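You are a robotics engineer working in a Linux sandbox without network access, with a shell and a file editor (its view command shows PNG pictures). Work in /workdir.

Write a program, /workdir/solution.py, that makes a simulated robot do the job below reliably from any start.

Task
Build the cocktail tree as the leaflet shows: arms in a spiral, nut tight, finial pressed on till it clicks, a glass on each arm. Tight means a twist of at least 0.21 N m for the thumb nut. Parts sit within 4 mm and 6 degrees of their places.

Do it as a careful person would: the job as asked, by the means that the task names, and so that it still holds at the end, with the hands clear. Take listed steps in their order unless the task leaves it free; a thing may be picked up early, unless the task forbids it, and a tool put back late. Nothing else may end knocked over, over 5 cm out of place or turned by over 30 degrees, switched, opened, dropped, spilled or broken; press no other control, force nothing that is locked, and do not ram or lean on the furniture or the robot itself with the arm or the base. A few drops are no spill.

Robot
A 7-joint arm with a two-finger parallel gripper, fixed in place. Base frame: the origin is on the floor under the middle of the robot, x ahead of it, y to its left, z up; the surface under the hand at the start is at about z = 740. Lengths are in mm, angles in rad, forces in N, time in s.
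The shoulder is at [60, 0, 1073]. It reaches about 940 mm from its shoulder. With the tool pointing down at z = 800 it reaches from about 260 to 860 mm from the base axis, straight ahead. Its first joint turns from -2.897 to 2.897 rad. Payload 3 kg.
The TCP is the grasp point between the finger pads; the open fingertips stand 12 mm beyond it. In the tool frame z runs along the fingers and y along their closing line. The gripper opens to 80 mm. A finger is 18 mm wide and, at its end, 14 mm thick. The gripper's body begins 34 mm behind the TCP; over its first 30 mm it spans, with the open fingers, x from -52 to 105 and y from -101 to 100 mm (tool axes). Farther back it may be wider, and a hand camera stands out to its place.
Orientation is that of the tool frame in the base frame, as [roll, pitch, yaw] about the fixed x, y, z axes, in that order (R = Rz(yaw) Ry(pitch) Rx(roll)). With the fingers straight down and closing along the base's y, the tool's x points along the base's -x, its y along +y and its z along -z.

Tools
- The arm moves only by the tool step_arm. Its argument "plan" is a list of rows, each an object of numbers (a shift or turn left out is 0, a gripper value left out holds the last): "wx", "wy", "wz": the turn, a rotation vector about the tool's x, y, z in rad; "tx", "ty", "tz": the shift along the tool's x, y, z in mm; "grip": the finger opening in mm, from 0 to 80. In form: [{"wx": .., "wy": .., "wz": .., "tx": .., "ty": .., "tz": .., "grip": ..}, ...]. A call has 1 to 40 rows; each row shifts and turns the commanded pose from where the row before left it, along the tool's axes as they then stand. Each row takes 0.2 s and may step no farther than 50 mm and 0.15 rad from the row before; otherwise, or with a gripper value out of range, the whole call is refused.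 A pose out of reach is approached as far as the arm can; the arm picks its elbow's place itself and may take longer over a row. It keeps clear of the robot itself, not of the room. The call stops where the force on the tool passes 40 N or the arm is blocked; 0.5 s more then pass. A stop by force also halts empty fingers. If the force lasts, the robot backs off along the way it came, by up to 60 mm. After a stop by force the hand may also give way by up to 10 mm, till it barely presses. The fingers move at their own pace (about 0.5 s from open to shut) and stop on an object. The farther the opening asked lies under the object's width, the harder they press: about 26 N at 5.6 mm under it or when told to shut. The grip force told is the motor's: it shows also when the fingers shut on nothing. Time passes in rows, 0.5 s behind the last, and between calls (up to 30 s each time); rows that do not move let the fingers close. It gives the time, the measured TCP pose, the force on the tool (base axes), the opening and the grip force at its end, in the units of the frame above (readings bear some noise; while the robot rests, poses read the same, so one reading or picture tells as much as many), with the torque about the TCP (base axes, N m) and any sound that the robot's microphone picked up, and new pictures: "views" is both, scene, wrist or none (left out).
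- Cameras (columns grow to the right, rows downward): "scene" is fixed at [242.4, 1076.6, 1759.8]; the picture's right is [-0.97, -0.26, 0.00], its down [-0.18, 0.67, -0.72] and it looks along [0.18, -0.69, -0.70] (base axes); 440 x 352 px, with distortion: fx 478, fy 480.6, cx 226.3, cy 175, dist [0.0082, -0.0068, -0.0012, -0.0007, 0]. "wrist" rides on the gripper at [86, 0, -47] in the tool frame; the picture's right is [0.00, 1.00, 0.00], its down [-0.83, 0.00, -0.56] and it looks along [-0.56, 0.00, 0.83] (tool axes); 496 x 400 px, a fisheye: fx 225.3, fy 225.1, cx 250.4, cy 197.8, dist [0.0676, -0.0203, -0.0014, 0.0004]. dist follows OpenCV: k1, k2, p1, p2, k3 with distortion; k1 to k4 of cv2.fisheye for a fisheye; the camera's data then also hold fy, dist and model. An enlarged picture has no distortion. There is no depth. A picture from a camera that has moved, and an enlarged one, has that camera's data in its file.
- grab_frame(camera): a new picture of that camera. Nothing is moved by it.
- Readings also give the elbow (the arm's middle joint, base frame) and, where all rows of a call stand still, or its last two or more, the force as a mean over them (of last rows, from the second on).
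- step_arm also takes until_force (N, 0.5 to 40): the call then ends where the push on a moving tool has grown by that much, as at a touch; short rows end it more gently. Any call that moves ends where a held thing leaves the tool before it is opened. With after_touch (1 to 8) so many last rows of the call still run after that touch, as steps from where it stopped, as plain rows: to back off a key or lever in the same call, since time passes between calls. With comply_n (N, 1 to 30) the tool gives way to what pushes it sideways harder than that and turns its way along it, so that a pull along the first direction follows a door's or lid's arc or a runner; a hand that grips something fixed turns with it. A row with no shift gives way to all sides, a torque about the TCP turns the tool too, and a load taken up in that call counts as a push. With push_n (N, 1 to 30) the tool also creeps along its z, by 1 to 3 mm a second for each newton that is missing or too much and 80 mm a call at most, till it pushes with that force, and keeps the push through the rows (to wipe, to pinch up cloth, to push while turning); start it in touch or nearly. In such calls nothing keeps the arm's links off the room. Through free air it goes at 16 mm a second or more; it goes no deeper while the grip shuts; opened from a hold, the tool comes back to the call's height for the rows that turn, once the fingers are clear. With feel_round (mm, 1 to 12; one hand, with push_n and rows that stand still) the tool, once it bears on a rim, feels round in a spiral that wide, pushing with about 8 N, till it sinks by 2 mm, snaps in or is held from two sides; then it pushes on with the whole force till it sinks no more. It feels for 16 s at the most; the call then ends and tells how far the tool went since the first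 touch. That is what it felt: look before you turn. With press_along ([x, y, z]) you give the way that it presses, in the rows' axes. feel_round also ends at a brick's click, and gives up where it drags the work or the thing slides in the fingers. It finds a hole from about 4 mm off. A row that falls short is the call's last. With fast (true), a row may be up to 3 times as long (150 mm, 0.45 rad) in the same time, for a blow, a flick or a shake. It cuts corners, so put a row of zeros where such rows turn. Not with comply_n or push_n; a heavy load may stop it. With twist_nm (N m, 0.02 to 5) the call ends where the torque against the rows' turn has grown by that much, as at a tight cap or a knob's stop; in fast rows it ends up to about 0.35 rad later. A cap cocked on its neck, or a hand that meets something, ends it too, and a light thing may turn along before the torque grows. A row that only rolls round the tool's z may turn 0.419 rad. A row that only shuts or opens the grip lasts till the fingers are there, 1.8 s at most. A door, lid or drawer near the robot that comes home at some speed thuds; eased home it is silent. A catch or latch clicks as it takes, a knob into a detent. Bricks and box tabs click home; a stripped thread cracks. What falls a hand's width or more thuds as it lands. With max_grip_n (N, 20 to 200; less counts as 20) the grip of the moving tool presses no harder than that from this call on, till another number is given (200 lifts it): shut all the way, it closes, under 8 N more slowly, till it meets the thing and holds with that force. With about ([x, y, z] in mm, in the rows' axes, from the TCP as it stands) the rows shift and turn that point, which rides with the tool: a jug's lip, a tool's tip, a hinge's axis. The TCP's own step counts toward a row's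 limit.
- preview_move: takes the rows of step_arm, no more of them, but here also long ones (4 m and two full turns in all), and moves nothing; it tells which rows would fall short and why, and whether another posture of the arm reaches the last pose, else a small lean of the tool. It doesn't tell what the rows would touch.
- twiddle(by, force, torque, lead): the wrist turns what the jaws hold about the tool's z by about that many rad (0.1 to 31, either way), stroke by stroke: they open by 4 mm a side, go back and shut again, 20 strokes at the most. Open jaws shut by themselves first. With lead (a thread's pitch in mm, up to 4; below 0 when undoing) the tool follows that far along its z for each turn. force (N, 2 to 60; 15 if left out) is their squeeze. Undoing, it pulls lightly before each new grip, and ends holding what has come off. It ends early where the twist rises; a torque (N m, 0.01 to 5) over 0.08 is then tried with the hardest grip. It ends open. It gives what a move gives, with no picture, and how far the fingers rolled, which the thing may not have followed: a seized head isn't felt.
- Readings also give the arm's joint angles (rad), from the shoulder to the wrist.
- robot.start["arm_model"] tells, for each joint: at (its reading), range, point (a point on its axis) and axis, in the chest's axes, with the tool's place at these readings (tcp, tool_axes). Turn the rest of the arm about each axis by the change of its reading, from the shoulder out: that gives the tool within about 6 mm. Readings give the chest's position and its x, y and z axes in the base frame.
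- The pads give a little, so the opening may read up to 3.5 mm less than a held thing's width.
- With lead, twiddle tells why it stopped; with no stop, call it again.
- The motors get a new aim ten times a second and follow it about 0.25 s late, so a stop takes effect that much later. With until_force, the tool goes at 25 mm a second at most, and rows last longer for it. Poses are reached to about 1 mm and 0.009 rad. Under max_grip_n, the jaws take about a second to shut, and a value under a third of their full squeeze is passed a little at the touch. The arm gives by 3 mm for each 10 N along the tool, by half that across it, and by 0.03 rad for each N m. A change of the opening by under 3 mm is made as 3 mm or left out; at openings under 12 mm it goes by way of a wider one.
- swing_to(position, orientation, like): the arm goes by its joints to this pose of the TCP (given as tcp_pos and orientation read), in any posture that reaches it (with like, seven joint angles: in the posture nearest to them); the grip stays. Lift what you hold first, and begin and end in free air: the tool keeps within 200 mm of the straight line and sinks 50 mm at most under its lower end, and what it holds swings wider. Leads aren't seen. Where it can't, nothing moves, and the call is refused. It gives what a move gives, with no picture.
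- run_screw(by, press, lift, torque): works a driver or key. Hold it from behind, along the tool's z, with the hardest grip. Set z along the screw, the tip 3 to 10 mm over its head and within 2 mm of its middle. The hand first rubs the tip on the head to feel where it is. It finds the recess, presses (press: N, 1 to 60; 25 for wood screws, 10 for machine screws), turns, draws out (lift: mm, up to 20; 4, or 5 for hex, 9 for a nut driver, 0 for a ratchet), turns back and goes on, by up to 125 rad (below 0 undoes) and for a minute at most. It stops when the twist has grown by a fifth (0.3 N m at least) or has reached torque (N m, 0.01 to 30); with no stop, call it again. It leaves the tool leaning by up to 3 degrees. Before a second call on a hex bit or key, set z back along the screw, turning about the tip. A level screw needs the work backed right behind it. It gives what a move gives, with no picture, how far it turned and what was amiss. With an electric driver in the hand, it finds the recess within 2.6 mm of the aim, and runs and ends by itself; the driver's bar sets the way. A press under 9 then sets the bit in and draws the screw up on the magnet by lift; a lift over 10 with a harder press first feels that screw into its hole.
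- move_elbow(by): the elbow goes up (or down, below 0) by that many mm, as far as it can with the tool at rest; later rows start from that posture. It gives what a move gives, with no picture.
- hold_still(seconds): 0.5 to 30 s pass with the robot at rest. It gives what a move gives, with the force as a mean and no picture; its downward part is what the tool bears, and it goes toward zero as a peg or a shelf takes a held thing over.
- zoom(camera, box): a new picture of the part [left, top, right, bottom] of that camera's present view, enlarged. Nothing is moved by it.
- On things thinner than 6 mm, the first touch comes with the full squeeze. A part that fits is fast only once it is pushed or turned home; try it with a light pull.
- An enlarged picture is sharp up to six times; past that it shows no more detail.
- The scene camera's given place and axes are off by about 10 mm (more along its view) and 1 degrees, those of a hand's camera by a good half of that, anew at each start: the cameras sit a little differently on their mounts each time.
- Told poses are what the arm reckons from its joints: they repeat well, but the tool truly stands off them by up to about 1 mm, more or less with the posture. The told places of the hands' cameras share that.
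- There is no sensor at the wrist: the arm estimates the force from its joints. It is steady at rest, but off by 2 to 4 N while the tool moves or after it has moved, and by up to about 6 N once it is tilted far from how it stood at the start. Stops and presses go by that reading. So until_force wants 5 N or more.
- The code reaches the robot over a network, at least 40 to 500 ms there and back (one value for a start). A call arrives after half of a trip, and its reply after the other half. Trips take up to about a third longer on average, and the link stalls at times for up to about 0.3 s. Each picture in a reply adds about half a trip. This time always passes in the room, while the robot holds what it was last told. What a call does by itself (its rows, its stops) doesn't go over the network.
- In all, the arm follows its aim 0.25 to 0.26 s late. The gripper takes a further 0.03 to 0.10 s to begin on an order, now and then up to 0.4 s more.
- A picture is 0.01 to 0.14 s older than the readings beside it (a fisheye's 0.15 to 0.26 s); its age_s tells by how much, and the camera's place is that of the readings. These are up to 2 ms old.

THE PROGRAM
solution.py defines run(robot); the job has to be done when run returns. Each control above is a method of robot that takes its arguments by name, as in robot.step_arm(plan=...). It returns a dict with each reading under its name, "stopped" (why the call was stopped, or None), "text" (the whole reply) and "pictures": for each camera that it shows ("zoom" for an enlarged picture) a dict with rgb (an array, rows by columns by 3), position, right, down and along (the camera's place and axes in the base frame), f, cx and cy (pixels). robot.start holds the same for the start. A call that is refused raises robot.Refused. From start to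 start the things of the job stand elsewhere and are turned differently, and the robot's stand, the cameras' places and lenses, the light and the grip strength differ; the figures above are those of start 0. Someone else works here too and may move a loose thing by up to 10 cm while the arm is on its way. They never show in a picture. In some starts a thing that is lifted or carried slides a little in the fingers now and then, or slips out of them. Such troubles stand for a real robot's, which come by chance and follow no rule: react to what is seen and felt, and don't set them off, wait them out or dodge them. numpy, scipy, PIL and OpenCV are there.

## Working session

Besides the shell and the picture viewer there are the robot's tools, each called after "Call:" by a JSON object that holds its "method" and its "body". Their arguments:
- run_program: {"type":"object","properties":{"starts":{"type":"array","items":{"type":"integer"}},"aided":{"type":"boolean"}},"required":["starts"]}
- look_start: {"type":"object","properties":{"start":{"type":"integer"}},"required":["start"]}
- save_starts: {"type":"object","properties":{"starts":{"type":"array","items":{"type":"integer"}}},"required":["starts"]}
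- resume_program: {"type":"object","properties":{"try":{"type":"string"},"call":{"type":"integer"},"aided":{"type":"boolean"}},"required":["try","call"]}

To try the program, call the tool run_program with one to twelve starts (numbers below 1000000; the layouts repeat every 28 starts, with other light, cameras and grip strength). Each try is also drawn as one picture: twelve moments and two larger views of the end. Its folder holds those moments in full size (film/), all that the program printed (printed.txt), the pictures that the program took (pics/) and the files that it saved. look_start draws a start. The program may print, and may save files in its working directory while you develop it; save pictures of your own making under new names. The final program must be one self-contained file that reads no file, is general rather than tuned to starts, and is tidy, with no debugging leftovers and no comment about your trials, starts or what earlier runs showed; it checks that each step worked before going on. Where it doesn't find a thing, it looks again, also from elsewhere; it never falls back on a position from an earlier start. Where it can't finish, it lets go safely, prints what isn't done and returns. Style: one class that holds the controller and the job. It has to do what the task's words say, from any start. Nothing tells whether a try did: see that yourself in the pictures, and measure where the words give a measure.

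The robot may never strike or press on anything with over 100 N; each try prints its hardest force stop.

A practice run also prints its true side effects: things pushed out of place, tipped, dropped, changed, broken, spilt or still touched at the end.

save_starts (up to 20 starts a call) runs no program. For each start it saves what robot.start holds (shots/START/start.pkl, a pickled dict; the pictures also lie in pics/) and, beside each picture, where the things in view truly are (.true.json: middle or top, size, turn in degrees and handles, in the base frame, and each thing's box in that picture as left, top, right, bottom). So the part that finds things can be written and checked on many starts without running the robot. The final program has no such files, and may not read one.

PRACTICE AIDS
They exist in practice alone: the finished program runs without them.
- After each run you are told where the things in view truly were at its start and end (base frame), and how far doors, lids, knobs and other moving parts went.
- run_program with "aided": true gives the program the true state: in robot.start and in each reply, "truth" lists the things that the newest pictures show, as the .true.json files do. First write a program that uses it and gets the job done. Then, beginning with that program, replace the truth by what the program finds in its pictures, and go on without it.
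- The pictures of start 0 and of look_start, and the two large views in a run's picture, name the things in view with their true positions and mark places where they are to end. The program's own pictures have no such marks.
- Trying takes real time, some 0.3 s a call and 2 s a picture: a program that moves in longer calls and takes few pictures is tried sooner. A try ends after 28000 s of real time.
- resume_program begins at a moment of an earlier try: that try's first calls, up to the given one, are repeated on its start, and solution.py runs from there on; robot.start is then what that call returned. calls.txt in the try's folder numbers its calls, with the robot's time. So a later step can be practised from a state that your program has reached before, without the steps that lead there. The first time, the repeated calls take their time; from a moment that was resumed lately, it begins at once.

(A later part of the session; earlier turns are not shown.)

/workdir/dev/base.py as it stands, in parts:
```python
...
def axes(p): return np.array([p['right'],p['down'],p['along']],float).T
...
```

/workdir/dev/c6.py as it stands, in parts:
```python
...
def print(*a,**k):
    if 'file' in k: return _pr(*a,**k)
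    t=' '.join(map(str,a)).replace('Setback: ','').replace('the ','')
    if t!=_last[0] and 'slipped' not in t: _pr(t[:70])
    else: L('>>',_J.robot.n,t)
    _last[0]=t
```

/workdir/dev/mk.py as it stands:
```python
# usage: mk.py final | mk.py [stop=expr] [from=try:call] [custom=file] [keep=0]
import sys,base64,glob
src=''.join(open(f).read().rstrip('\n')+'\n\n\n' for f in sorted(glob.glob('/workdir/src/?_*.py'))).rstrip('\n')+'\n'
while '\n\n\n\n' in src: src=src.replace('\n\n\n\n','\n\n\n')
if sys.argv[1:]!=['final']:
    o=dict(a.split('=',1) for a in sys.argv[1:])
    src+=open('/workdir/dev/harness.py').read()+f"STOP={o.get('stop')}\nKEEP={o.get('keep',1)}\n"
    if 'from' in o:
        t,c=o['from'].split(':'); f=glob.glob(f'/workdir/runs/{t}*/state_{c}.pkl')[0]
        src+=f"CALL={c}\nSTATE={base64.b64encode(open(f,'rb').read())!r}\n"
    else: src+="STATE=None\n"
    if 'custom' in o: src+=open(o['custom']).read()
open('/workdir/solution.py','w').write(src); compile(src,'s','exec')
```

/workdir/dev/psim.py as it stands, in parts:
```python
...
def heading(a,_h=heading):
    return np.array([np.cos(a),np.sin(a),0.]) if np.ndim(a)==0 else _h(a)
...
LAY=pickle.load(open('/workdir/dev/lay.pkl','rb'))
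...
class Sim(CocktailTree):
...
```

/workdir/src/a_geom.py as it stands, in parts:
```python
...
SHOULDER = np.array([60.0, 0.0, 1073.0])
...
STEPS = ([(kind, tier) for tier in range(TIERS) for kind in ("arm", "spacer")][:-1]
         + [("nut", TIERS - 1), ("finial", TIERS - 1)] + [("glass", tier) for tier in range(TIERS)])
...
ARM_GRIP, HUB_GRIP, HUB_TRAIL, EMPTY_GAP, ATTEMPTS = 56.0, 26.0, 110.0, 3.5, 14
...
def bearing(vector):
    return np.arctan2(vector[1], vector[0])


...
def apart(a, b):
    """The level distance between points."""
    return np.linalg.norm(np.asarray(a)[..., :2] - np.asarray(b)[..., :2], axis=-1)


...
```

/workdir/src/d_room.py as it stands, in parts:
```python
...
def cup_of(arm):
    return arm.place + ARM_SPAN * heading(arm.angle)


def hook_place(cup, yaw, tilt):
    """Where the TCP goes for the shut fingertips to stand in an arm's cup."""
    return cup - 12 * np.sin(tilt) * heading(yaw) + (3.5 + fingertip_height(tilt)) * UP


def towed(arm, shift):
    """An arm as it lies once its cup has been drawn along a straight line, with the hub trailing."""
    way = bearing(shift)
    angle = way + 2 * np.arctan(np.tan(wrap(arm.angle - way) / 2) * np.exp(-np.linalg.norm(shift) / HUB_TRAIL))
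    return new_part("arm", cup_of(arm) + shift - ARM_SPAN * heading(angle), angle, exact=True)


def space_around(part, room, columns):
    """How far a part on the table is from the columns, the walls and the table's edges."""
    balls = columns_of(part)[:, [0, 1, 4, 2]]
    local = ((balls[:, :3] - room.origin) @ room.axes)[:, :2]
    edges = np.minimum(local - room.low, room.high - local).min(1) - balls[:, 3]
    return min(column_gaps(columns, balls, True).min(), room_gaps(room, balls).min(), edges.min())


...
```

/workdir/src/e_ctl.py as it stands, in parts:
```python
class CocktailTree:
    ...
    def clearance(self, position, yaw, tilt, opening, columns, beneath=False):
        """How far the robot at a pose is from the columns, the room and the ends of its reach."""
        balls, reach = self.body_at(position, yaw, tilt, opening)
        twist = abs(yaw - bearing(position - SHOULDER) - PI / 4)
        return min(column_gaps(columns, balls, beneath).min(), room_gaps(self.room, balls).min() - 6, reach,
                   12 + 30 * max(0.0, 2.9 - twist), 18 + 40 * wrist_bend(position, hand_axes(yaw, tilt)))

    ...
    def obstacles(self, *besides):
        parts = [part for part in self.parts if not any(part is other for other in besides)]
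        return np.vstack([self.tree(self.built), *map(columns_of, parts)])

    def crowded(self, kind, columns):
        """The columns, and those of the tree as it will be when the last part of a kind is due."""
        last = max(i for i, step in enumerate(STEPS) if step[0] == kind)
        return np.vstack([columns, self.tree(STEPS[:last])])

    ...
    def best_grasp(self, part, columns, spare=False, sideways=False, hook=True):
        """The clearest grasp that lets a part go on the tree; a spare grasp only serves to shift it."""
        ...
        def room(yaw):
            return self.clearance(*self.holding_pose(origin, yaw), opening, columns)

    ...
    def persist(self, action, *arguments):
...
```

```bash
cut -c1-150 /tmp/old.txt; echo; cut -c1-150 /tmp/new.txt
```

```text
204 cases; fails 0 drags 228 bumps(<0) 6 (<-10) 4 hand<0 6 puts 59 time 5.9

204 cases; fails 2 drags 219 bumps(<0) 0 (<-10) 0 hand<0 0 puts 64 time 6.7
2830 1 FAIL at 10: no arm is in sight ~ar ~ar ~ar ~ar drag90(67,27) 5
2831 6 FAIL at 10: no arm is in sight ~ar ~ar ~ar put_ar drag135(75,25) ~ar 6
```

```bash
cd /workdir; cat > /tmp/p.py <<'E'
import sys; cases=sys.argv[1:]; sys.argv=['x','src']
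exec(open('/workdir/dev/psim.py').read().split("if __name__")[0]); ATTEMPTS=1
for c in cases:
    n,k=c.split(':'); name=[x for x in LAY if x.endswith(n)][0]; s=Sim(name,int(k))
    try:
        s.persist(s.make_room)
        for st in STEPS[:11]: s.persist(s.do_step,*st)
    except RuntimeError as e: pass
    a=[p for p in s.parts if p.kind=='arm'][0]; col=s.obstacles(a); cr=s.crowded('arm',col)
    loc=lambda p:((p-s.room.origin)@s.room.axes)[:2]
    print(c,'hub',loc(a.place),'cup',loc(cup_of(a)),'r',apart(cup_of(a),SHOULDER).round(),'room',s.room.low,s.room.high,np.array(s.room.leaflet),'space',space_around(a,s.room,col).round(1))
    print(' near',[(p.kind,loc(p.place)) for p in s.parts if p is not a and apart(p.place,a.place)<220])
    h=s.best_grasp(a,col,True); hs=s.best_grasp(a,col,True,True)
    print(' std',s.best_grasp(a,col).clearance,'hook',h.opening,h.clearance,h.tilt,'side',hs.opening,hs.clearance,'pinch',s.best_grasp(a,col,True,hook=False).clearance,s.best_grasp(a,col,True,True,hook=False).clearance)
    for d in np.linspace(-2.5,2.5,11):
        print('  %.1f'%d,[(int(space_around(towed(a,l*heading(a.angle+d)),s.room,col)),int(s.best_grasp(towed(a,l*heading(a.angle+d)),cr).clearance)) for l in (15,45,90,135,180)])
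E
python3 /tmp/p.py 2830:1 2831:6 2>&1 | cut -c1-260
```

```text
Setback: the hand has no room to take the arm.
2830:1 hub [123.8  40. ] cup [ 93.7 -44.8] r 563.0 room [-239.6 -596.8] [461.2 600.2] [ 192.4 -236.8  177.2] space 15.9
 near []
 std -29.157549275377242 hook 48 -3.8528791299457446 -0.21 side 48 -12.556253143079331 pinch -3.8528791299457446 -12.556253143079331
  -2.5 [(6, -32), (-7, -40), (-9, -37), (11, -39), (45, -15)]
  -2.0 [(1, -32), (-22, -21), (-22, -22), (-22, -43), (0, -32)]
  -1.5 [(1, -32), (-22, -20), (-22, -37), (-22, -22), (-13, -14)]
  -1.0 [(4, -29), (-13, -24), (-22, -16), (-13, -22), (-13, -17)]
  -0.5 [(11, -26), (8, -22), (6, -16), (-2, -18), (-22, -11)]
  0.0 [(18, -24), (29, -20), (25, -21), (5, -9), (-14, -11)]
  0.5 [(25, -23), (38, -20), (43, -12), (20, -9), (11, -15)]
  1.0 [(29, -23), (41, -18), (16, -37), (-8, -58), (-33, -79)]
  1.5 [(30, -22), (29, -27), (-8, -56), (-45, -81), (-83, -108)]
  2.0 [(29, -23), (26, -30), (-14, -59), (-55, -87), (-96, -135)]
  2.5 [(24, -27), (33, -24), (-1, -52), (-35, -66), (-69, -108)]
Setback: the hand has no room to take the arm.
2831:6 hub [155.4  89.8] cup [171.5   1.3] r 711.0 room [-240.5 -598.8] [462.1 600.2] [ 203.5 -232.8  187.2] space 6.3
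 near []
 std -48.244870582425406 hook 0 1.9413583520052455 0.0 side 0 1.9413583520052455 pinch -14.14631894435744 -12.28999010985206
  -2.5 [(16, -39), (36, -21), (34, -30), (30, -35), (42, -21)]
  -2.0 [(19, -37), (38, -27), (0, -42), (-22, -24), (-22, -43)]
  -1.5 [(19, -37), (38, -24), (-1, -36), (-22, -19), (-22, -16)]
  -1.0 [(16, -40), (35, -21), (33, -24), (28, -20), (24, -18)]
  -0.5 [(10, -45), (19, -37), (32, -25), (40, -14), (49, -2)]
  0.0 [(3, -50), (-1, -55), (-8, -62), (-15, -70), (-23, -77)]
  0.5 [(-2, -55), (-19, -69), (-45, -90), (-71, -112), (-96, -135)]
  1.0 [(-6, -57), (-31, -75), (-69, -100), (-107, -141), (-145, -158)]
  1.5 [(-7, -58), (-34, -73), (-75, -110), (-116, -156), (-157, -193)]
  2.0 [(-4, -55), (-27, -66), (-61, -98), (-94, -130), (-105, -106)]
  2.5 [(0, -52), (-12, -56), (-30, -62), (-48, -86), (-47, -71)]
```

```bash
cd /workdir; cat >> /tmp/p.py <<'E'
    if not h.opening:
        for d,l in ((-.5,180),(-.75,180),(-1,180),(-2.5,45),(-2.5,180)):
            sh=l*heading(a.angle+d)
            print(d,l,[[int(min(s.clearance(hook_place(cup_of(a)+t*sh,h.yaw+sp*t,h.tilt+ti*t),h.yaw+sp*t,h.tilt+ti*t,0,col) for t in np.arange(1,6)/5)) for sp in (0,.7,-.7)] for ti in (0,.3,-.3,-.6)],h.yaw-bearing(s.room.axes[:,0]))
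E
python3 /tmp/p.py 2831:6 2>&1 | tail -5 | cut -c1-260
```

```text
-0.5 180 [[-16, -20, -18], [-40, -33, -47], [-17, -20, -19], [-20, -20, -17]] 0.0075677389939132755
-0.75 180 [[-24, -24, -26], [-39, -36, -40], [-19, -21, -18], [-19, -19, -16]] 0.0075677389939132755
-1 180 [[-26, -25, -25], [-35, -34, -35], [-28, -22, -25], [-22, -20, -22]] 0.0075677389939132755
-2.5 45 [[-19, -19, -22], [-51, -51, -40], [-19, -16, -20], [-42, -42, -34]] 0.0075677389939132755
-2.5 180 [[-25, -30, -20], [-37, -48, -31], [-28, -25, -21], [-23, -22, -30]] 0.0075677389939132755
```

```bash
cd /workdir; python3 dev/mkcold2.py 052_start2838:114:2:-120 && python3 dev/mk.py custom=dev/c5.py
```

```text
052_start2838:114:2:-120 [377.11 441.57 740.  ] ar(241,527) ar(493,321) ar(54,637) ar(380,762) ar(84,841) ar(168,723) fi(640,311) gl(548,238) gl(373,174) gl(416,291) sp(346,300) gl(478,-6) gl(606,144) sp(480,126) gl(710,92) sp(278,294) sp(476,76) nu(231,284) gl(462,266) sp(404,-12)
```

Call:
{"method": "resume_program", "body": {"try": "052_start2838", "call": 114}}

```text
start 2838: the program ran to its end; ended at 281 s after 32 calls; force stops 0; side effects: none; picture: runs/053_start2838/film.png
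truly, at the start (base frame, mm): tree arm middle [52.0, 797.0, 746.0], turned -127.0 degrees; banded shooter glass middle [375.0, 176.0, 768.0], turned 2.0 degrees; tree spacer middle [478.0, 78.0, 747.0], turned -159.0 degrees; tree arm middle [103.0, 632.0, 746.0], turned -5.0 degrees; banded shooter glass middle [609.0, 144.0, 768.0], turned 60.0 degrees; tree spacer middle [405.0, -12.0, 747.0], turned -147.0 degrees; tree arm middle [192.0, 532.0, 746.0], turned 176.0 degrees; banded shooter glass middle [414.0, 291.0, 768.0], turned -73.0 degrees; tree spacer middle [348.0, 300.0, 747.0], turned -119.0 degrees; tree arm middle [200.0, 767.0, 746.0], turned 53.0 degrees; banded shooter glass middle [480.0, -5.0, 768.0], turned 41.0 degrees; tree spacer middle [279.0, 295.0, 747.0], turned 44.0 degrees; tree arm middle [387.0, 713.0, 746.0], turned -79.0 degrees; banded shooter glass middle [548.0, 240.0, 768.0], turned 136.0 degrees; tree spacer middle [482.0, 127.0, 747.0], turned 12.0 degrees; tree arm middle [213.0, 414.0, 746.0], turned -122.0 degrees
truly, at the end (base frame, mm): tree arm middle [52.0, 797.0, 746.0], turned -127.0 degrees; banded shooter glass middle [375.0, 176.0, 768.0], turned 2.0 degrees; tree spacer middle [478.0, 78.0, 747.0], turned -159.0 degrees; tree arm middle [402.0, 398.0, 800.0], turned -60.0 degrees; banded shooter glass middle [609.0, 144.0, 768.0], turned 60.0 degrees; tree spacer middle [405.0, -12.0, 747.0], turned -147.0 degrees; tree arm middle [352.0, 398.0, 774.0], turned -120.0 degrees; banded shooter glass middle [460.0, 264.0, 768.0], turned -86.0 degrees; tree spacer middle [322.0, 230.0, 747.0], turned -119.0 degrees; tree arm middle [200.0, 767.0, 746.0], turned 53.0 degrees; banded shooter glass middle [480.0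, -5.0, 768.0], turned 41.0 degrees; tree spacer middle [377.0, 442.0, 790.0], turned 57.0 degrees; tree arm middle [387.0, 713.0, 746.0], turned -79.0 degrees; banded shooter glass middle [548.0, 240.0, 768.0], turned 136.0 degrees; tree spacer middle [482.0, 127.0, 747.0], turned 12.0 degrees; tree arm middle [541.0, 306.0, 746.0], turned -17.0 degrees
116 Setback: the arm is no longer there.
143 DONE ('arm', 1)
```

```bash
cd /workdir; grep -v "settle\|^   fit.*\(stud\|hand\)" runs/053_start2838/log.txt | cut -c1-130 | head -32; python3 dev/mk.py "stop=('do_step','spacer',2)" keep=0
```

```text
joints [-0.086, 0.414, 0.632, 2.032, -0.34, 0.799, -3.136] elbow [251.1, 33.0, 1336.0]
== 114 do_step ('arm', 1) 00:48
115 t238 travel<reach_for<take p[186.0, 532.3, 915.1] F[1.1, -1.5, -0.1] Mz-0.07 g30.0 e-21 q[ 0.4 -0.4  1.7]  
>> 116 Setback: the arm is no longer there.
117 t239 rise<recover<_p p[186.2, 531.7, 919.7] F[0.7, -1.5, -0.4] Mz-0.09 g30.0 e-20 q[ 0.4 -0.4  1.7]  
119 t249 travel<reach_for<take p[108.8, 631.6, 915.3] F[1.1, -2.1, -0.6] Mz-0.21 g30.0 e-147 q[ 1.  -0.5 -1.3]  
120 t250 raise_elbow<travel<reach_for p[109.0, 631.7, 915.4] F[-0.8, -0.9, -1.8] Mz-0.08 g30.0 e-66 q[ 0.5 -0.1 -1.5]  ['out of re
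122 t252 travel<reach_for<take p[107.6, 630.6, 819.2] F[1.2, -0.9, -0.4] Mz-0.04 g30.0 e-75 q[ 0.4 -0.1 -1.5]  
   fit 123 arm locate_on_end share 0.89 at [ 53.54 635.89 740.85] d[ 1.98 -0.9   0.85] w[-0.  -0.   0.6]
124 t254 close_in<grab<take p[109.1, 630.8, 800.4] F[-0.1, -1.8, 0.3] Mz-0.01 g30.0 e-78 q[ 0.4 -0.1 -1.5]  
125 t256 close_in<grab<take p[109.1, 630.2, 759.0] F[1.2, -2.0, -1.5] Mz0.03 g30.0 e-80 q[ 0.4 -0.2 -1.5]  
126 t257 close_in<grab<take p[108.9, 630.3, 754.4] F[-0.3, -0.8, -0.5] Mz-0.02 g30.0 e-80 q[ 0.4 -0.2 -1.5]  
127 t258 set_grip<pinch<grab p[108.9, 630.3, 754.6] F[-0.4, -1.7, 1.1] Mz0.02 g7.3 e-80 q[ 0.4 -0.2 -1.5]  
128 t260 travel<bring_camera<over_stud p[328.2, 516.9, 982.2] F[0.9, -0.9, -2.4] Mz-0.08 g7.3 e-18 q[ 0.3  0.1 -1.1]  
130 t262 over_stud<fit_arm<_p p[405.6, 394.4, 983.2] F[-0.1, -0.8, -1.2] Mz0.0 g7.3 e-5 q[ 0.2  0.2 -1.4]  
134 t266 lower_to<sink<threaded p[405.1, 392.9, 927.3] F[1.5, 0.1, 0.0] Mz0.05 g7.3 e-12 q[ 0.2  0.2 -1.5]  
138 t269 lower_to<sink<threaded p[405.3, 393.1, 912.6] F[1.5, 0.4, -0.7] Mz0.06 g7.3 e-14 q[ 0.2  0.2 -1.5]  
140 t274 lower_to<sink<fit_arm p[405.4, 392.5, 810.8] F[0.4, 1.1, 2.3] Mz0.03 g7.3 e-26 q[ 0.2  0.3 -1.5]  
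141 t275 set_grip<release<let_go p[405.4, 391.6, 810.5] F[1.9, -0.7, -1.2] Mz0.1 g30.2 e-26 q[ 0.2  0.3 -1.5]  
142 t276 rise<let_go<fit_arm p[405.4, 391.2, 869.8] F[2.9, -0.6, -1.2] Mz0.01 g30.2 e-19 q[ 0.2  0.2 -1.5]  
   fit 143 arm find_on_tree share 0.82 at [377.16 441.31 796.57] d[ 0.47  0.28 -0.93] w[ 0.   3.  -0.2]
>> 143 DONE ('arm', 1)
== 143 recover () 01:33
144 t278 rise<recover<_p p[405.3, 391.3, 985.9] F[0.5, -1.6, -1.5] Mz-0.13 g30.2 e-4 q[ 0.2  0.2 -1.5]  
== 145 withdraw () 01:35
146 t281 travel<withdraw<_p p[281.6, 309.0, 1059.4] F[1.7, 0.8, 0.0] Mz-0.05 g79.9 e62 q[ 0.4  0.2 -0.2]  
```

Call:
{"method": "run_program", "body": {"starts": [2838]}}

```text
start 2838: the program ran to its end; ended at 248 s after 159 calls; force stops 0; side effects: none; picture: runs/054_start2838/film.png
truly, at the start (base frame, mm): tree arm middle [52.0, 797.0, 746.0], turned -127.0 degrees; banded shooter glass middle [375.0, 176.0, 768.0], turned 2.0 degrees; tree spacer middle [478.0, 78.0, 747.0], turned -159.0 degrees; tree arm middle [103.0, 632.0, 746.0], turned -5.0 degrees; banded shooter glass middle [609.0, 144.0, 768.0], turned 60.0 degrees; tree spacer middle [405.0, -12.0, 747.0], turned -147.0 degrees; tree arm middle [192.0, 532.0, 746.0], turned 176.0 degrees; banded shooter glass middle [414.0, 291.0, 768.0], turned -73.0 degrees; tree spacer middle [348.0, 300.0, 747.0], turned -119.0 degrees; tree arm middle [200.0, 767.0, 746.0], turned 53.0 degrees; banded shooter glass middle [480.0, -5.0, 768.0], turned 41.0 degrees; tree spacer middle [279.0, 295.0, 747.0], turned 44.0 degrees; tree arm middle [387.0, 713.0, 746.0], turned -79.0 degrees; banded shooter glass middle [548.0, 240.0, 768.0], turned 136.0 degrees; tree spacer middle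 [482.0, 127.0, 747.0], turned 12.0 degrees; tree arm middle [213.0, 414.0, 746.0], turned -122.0 degrees
truly, at the end (base frame, mm): tree arm middle [52.0, 797.0, 746.0], turned -127.0 degrees; banded shooter glass middle [375.0, 176.0, 768.0], turned 2.0 degrees; tree spacer middle [478.0, 78.0, 747.0], turned -159.0 degrees; tree arm middle [427.0, 442.0, 827.0], turned 0.0 degrees; banded shooter glass middle [609.0, 144.0, 768.0], turned 60.0 degrees; tree spacer middle [405.0, -12.0, 747.0], turned -147.0 degrees; tree arm middle [402.0, 398.0, 800.0], turned -60.0 degrees; banded shooter glass middle [414.0, 291.0, 768.0], turned -73.0 degrees; tree spacer middle [585.0, 35.0, 747.0], turned 179.0 degrees; tree arm middle [200.0, 767.0, 746.0], turned 53.0 degrees; banded shooter glass middle [480.0, -5.0, 768.0], turned 41.0 degrees; tree spacer middle [377.0, 442.0, 790.0], turned 65.0 degrees; tree arm middle [387.0, 713.0, 746.0], turned -79.0 degrees; banded shooter glass middle [548.0, 240.0, 768.0], turned 136.0 degrees; tree spacer middle [377.0, 442.0, 816.0], turned -56.0 degrees; tree arm middle [352.0, 398.0, 774.0], turned -120.0 degrees
```

```bash
cd /workdir; grep "^==\|^>>\|drag\|put_down\|fit .* arm locate" runs/054_start2838/log.txt | cut -c1-125 | head -24
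```

```text
== 0 find_foot () 02:08
== 1 calibrate () 02:08
== 11 read_hexagon () 02:21
== 13 survey () 02:22
== 21 make_room () 02:43
== 21 do_step ('arm', 0) 02:57
   fit 25 arm locate_on_end share 0.77 at [240.56 457.68 741.02] d[ 0.92 -1.51  1.02] w[-0.  -0.  -0.3]
26 t66 close_in<drag<shift p[192.9, 382.2, 802.3] F[2.0, -1.2, 0.4] Mz-0.04 g0.0 e-11 q[ 0.1 -0.1  0.3]  
27 t68 close_in<drag<shift p[193.9, 382.2, 760.9] F[1.8, 0.3, -1.0] Mz0.1 g0.0 e-13 q[ 0.1 -0.2  0.4]  
28 t69 close_in<drag<shift p[192.6, 381.5, 757.1] F[1.9, 0.4, 0.7] Mz-0.04 g0.0 e-13 q[ 0.  -0.2  0.4]  
29 t72 drag<shift<take p[201.6, 332.4, 757.6] F[0.6, 0.5, 0.0] Mz-0.04 g0.0 e-11 q[ 0.  -0.2  0.3]  
30 t73 drag<shift<take p[200.3, 337.5, 756.9] F[-0.4, -0.6, -0.2] Mz-0.04 g0.0 e-10 q[ 0.  -0.2  0.3]  
31 t74 rise<drag<shift p[199.6, 337.3, 916.8] F[1.7, -0.4, -1.4] Mz-0.01 g0.0 e18 q[0.2 0.1 0.1]  
   fit 38 arm locate_on_end share 0.87 at [230.16 421.91 740.95] d[ 0.4  -0.06  0.95] w[ 0.  -0.   0.2]
== 59 do_step ('spacer', 0) 03:54
68 t131 travel<put_down<shift p[586.4, 36.1, 801.1] F[0.6, -0.7, 0.7] Mz-0.05 g22.7 e26 q[-0.2 -0.1 -0.9]  
69 t133 lower_to<put_down<shift p[586.5, 36.6, 755.9] F[-0.9, 0.0, -1.9] Mz-0.02 g22.7 e28 q[-0.1 -0.1 -0.9]  
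70 t134 set_grip<release<put_down p[586.5, 36.6, 755.9] F[-0.3, -0.4, -1.7] Mz-0.16 g44.8 e28 q[-0.1 -0.1 -0.9]  
71 t135 rise<put_down<shift p[586.3, 36.3, 826.1] F[0.6, -1.8, 0.0] Mz-0.17 g44.8 e22 q[-0.1 -0.1 -0.9]  
== 90 do_step ('arm', 1) 04:48
   fit 94 arm locate_on_end share 0.84 at [243.4  528.95 741.32] d[ 0.67 -0.84  1.32] w[ 0.  -0.  -0.1]
== 116 do_step ('spacer', 1) 05:23
== 135 do_step ('arm', 2) 05:52
   fit 140 arm locate_on_end share 0.85 at [ 53.38 636.52 741.87] d[ 0.6  -0.19  1.87] w[-0.  -0.   0.9]
```

```bash
cd /workdir; python3 dev/mk.py final && python3 dev/lint.py; awk 'length>120{print FILENAME": "FNR": "length}' solution.py; cp solution.py dev/final_e.py
```

```text
unused top ['run']
unused methods ['__init__', 'fit_arm', 'fit_spacer', 'fit_nut', 'fit_finial', 'fit_glass']
unused attrs set()
unused fields []
unused local fit_spacer {'_seat'}
undefined self set()
1856 lines
```

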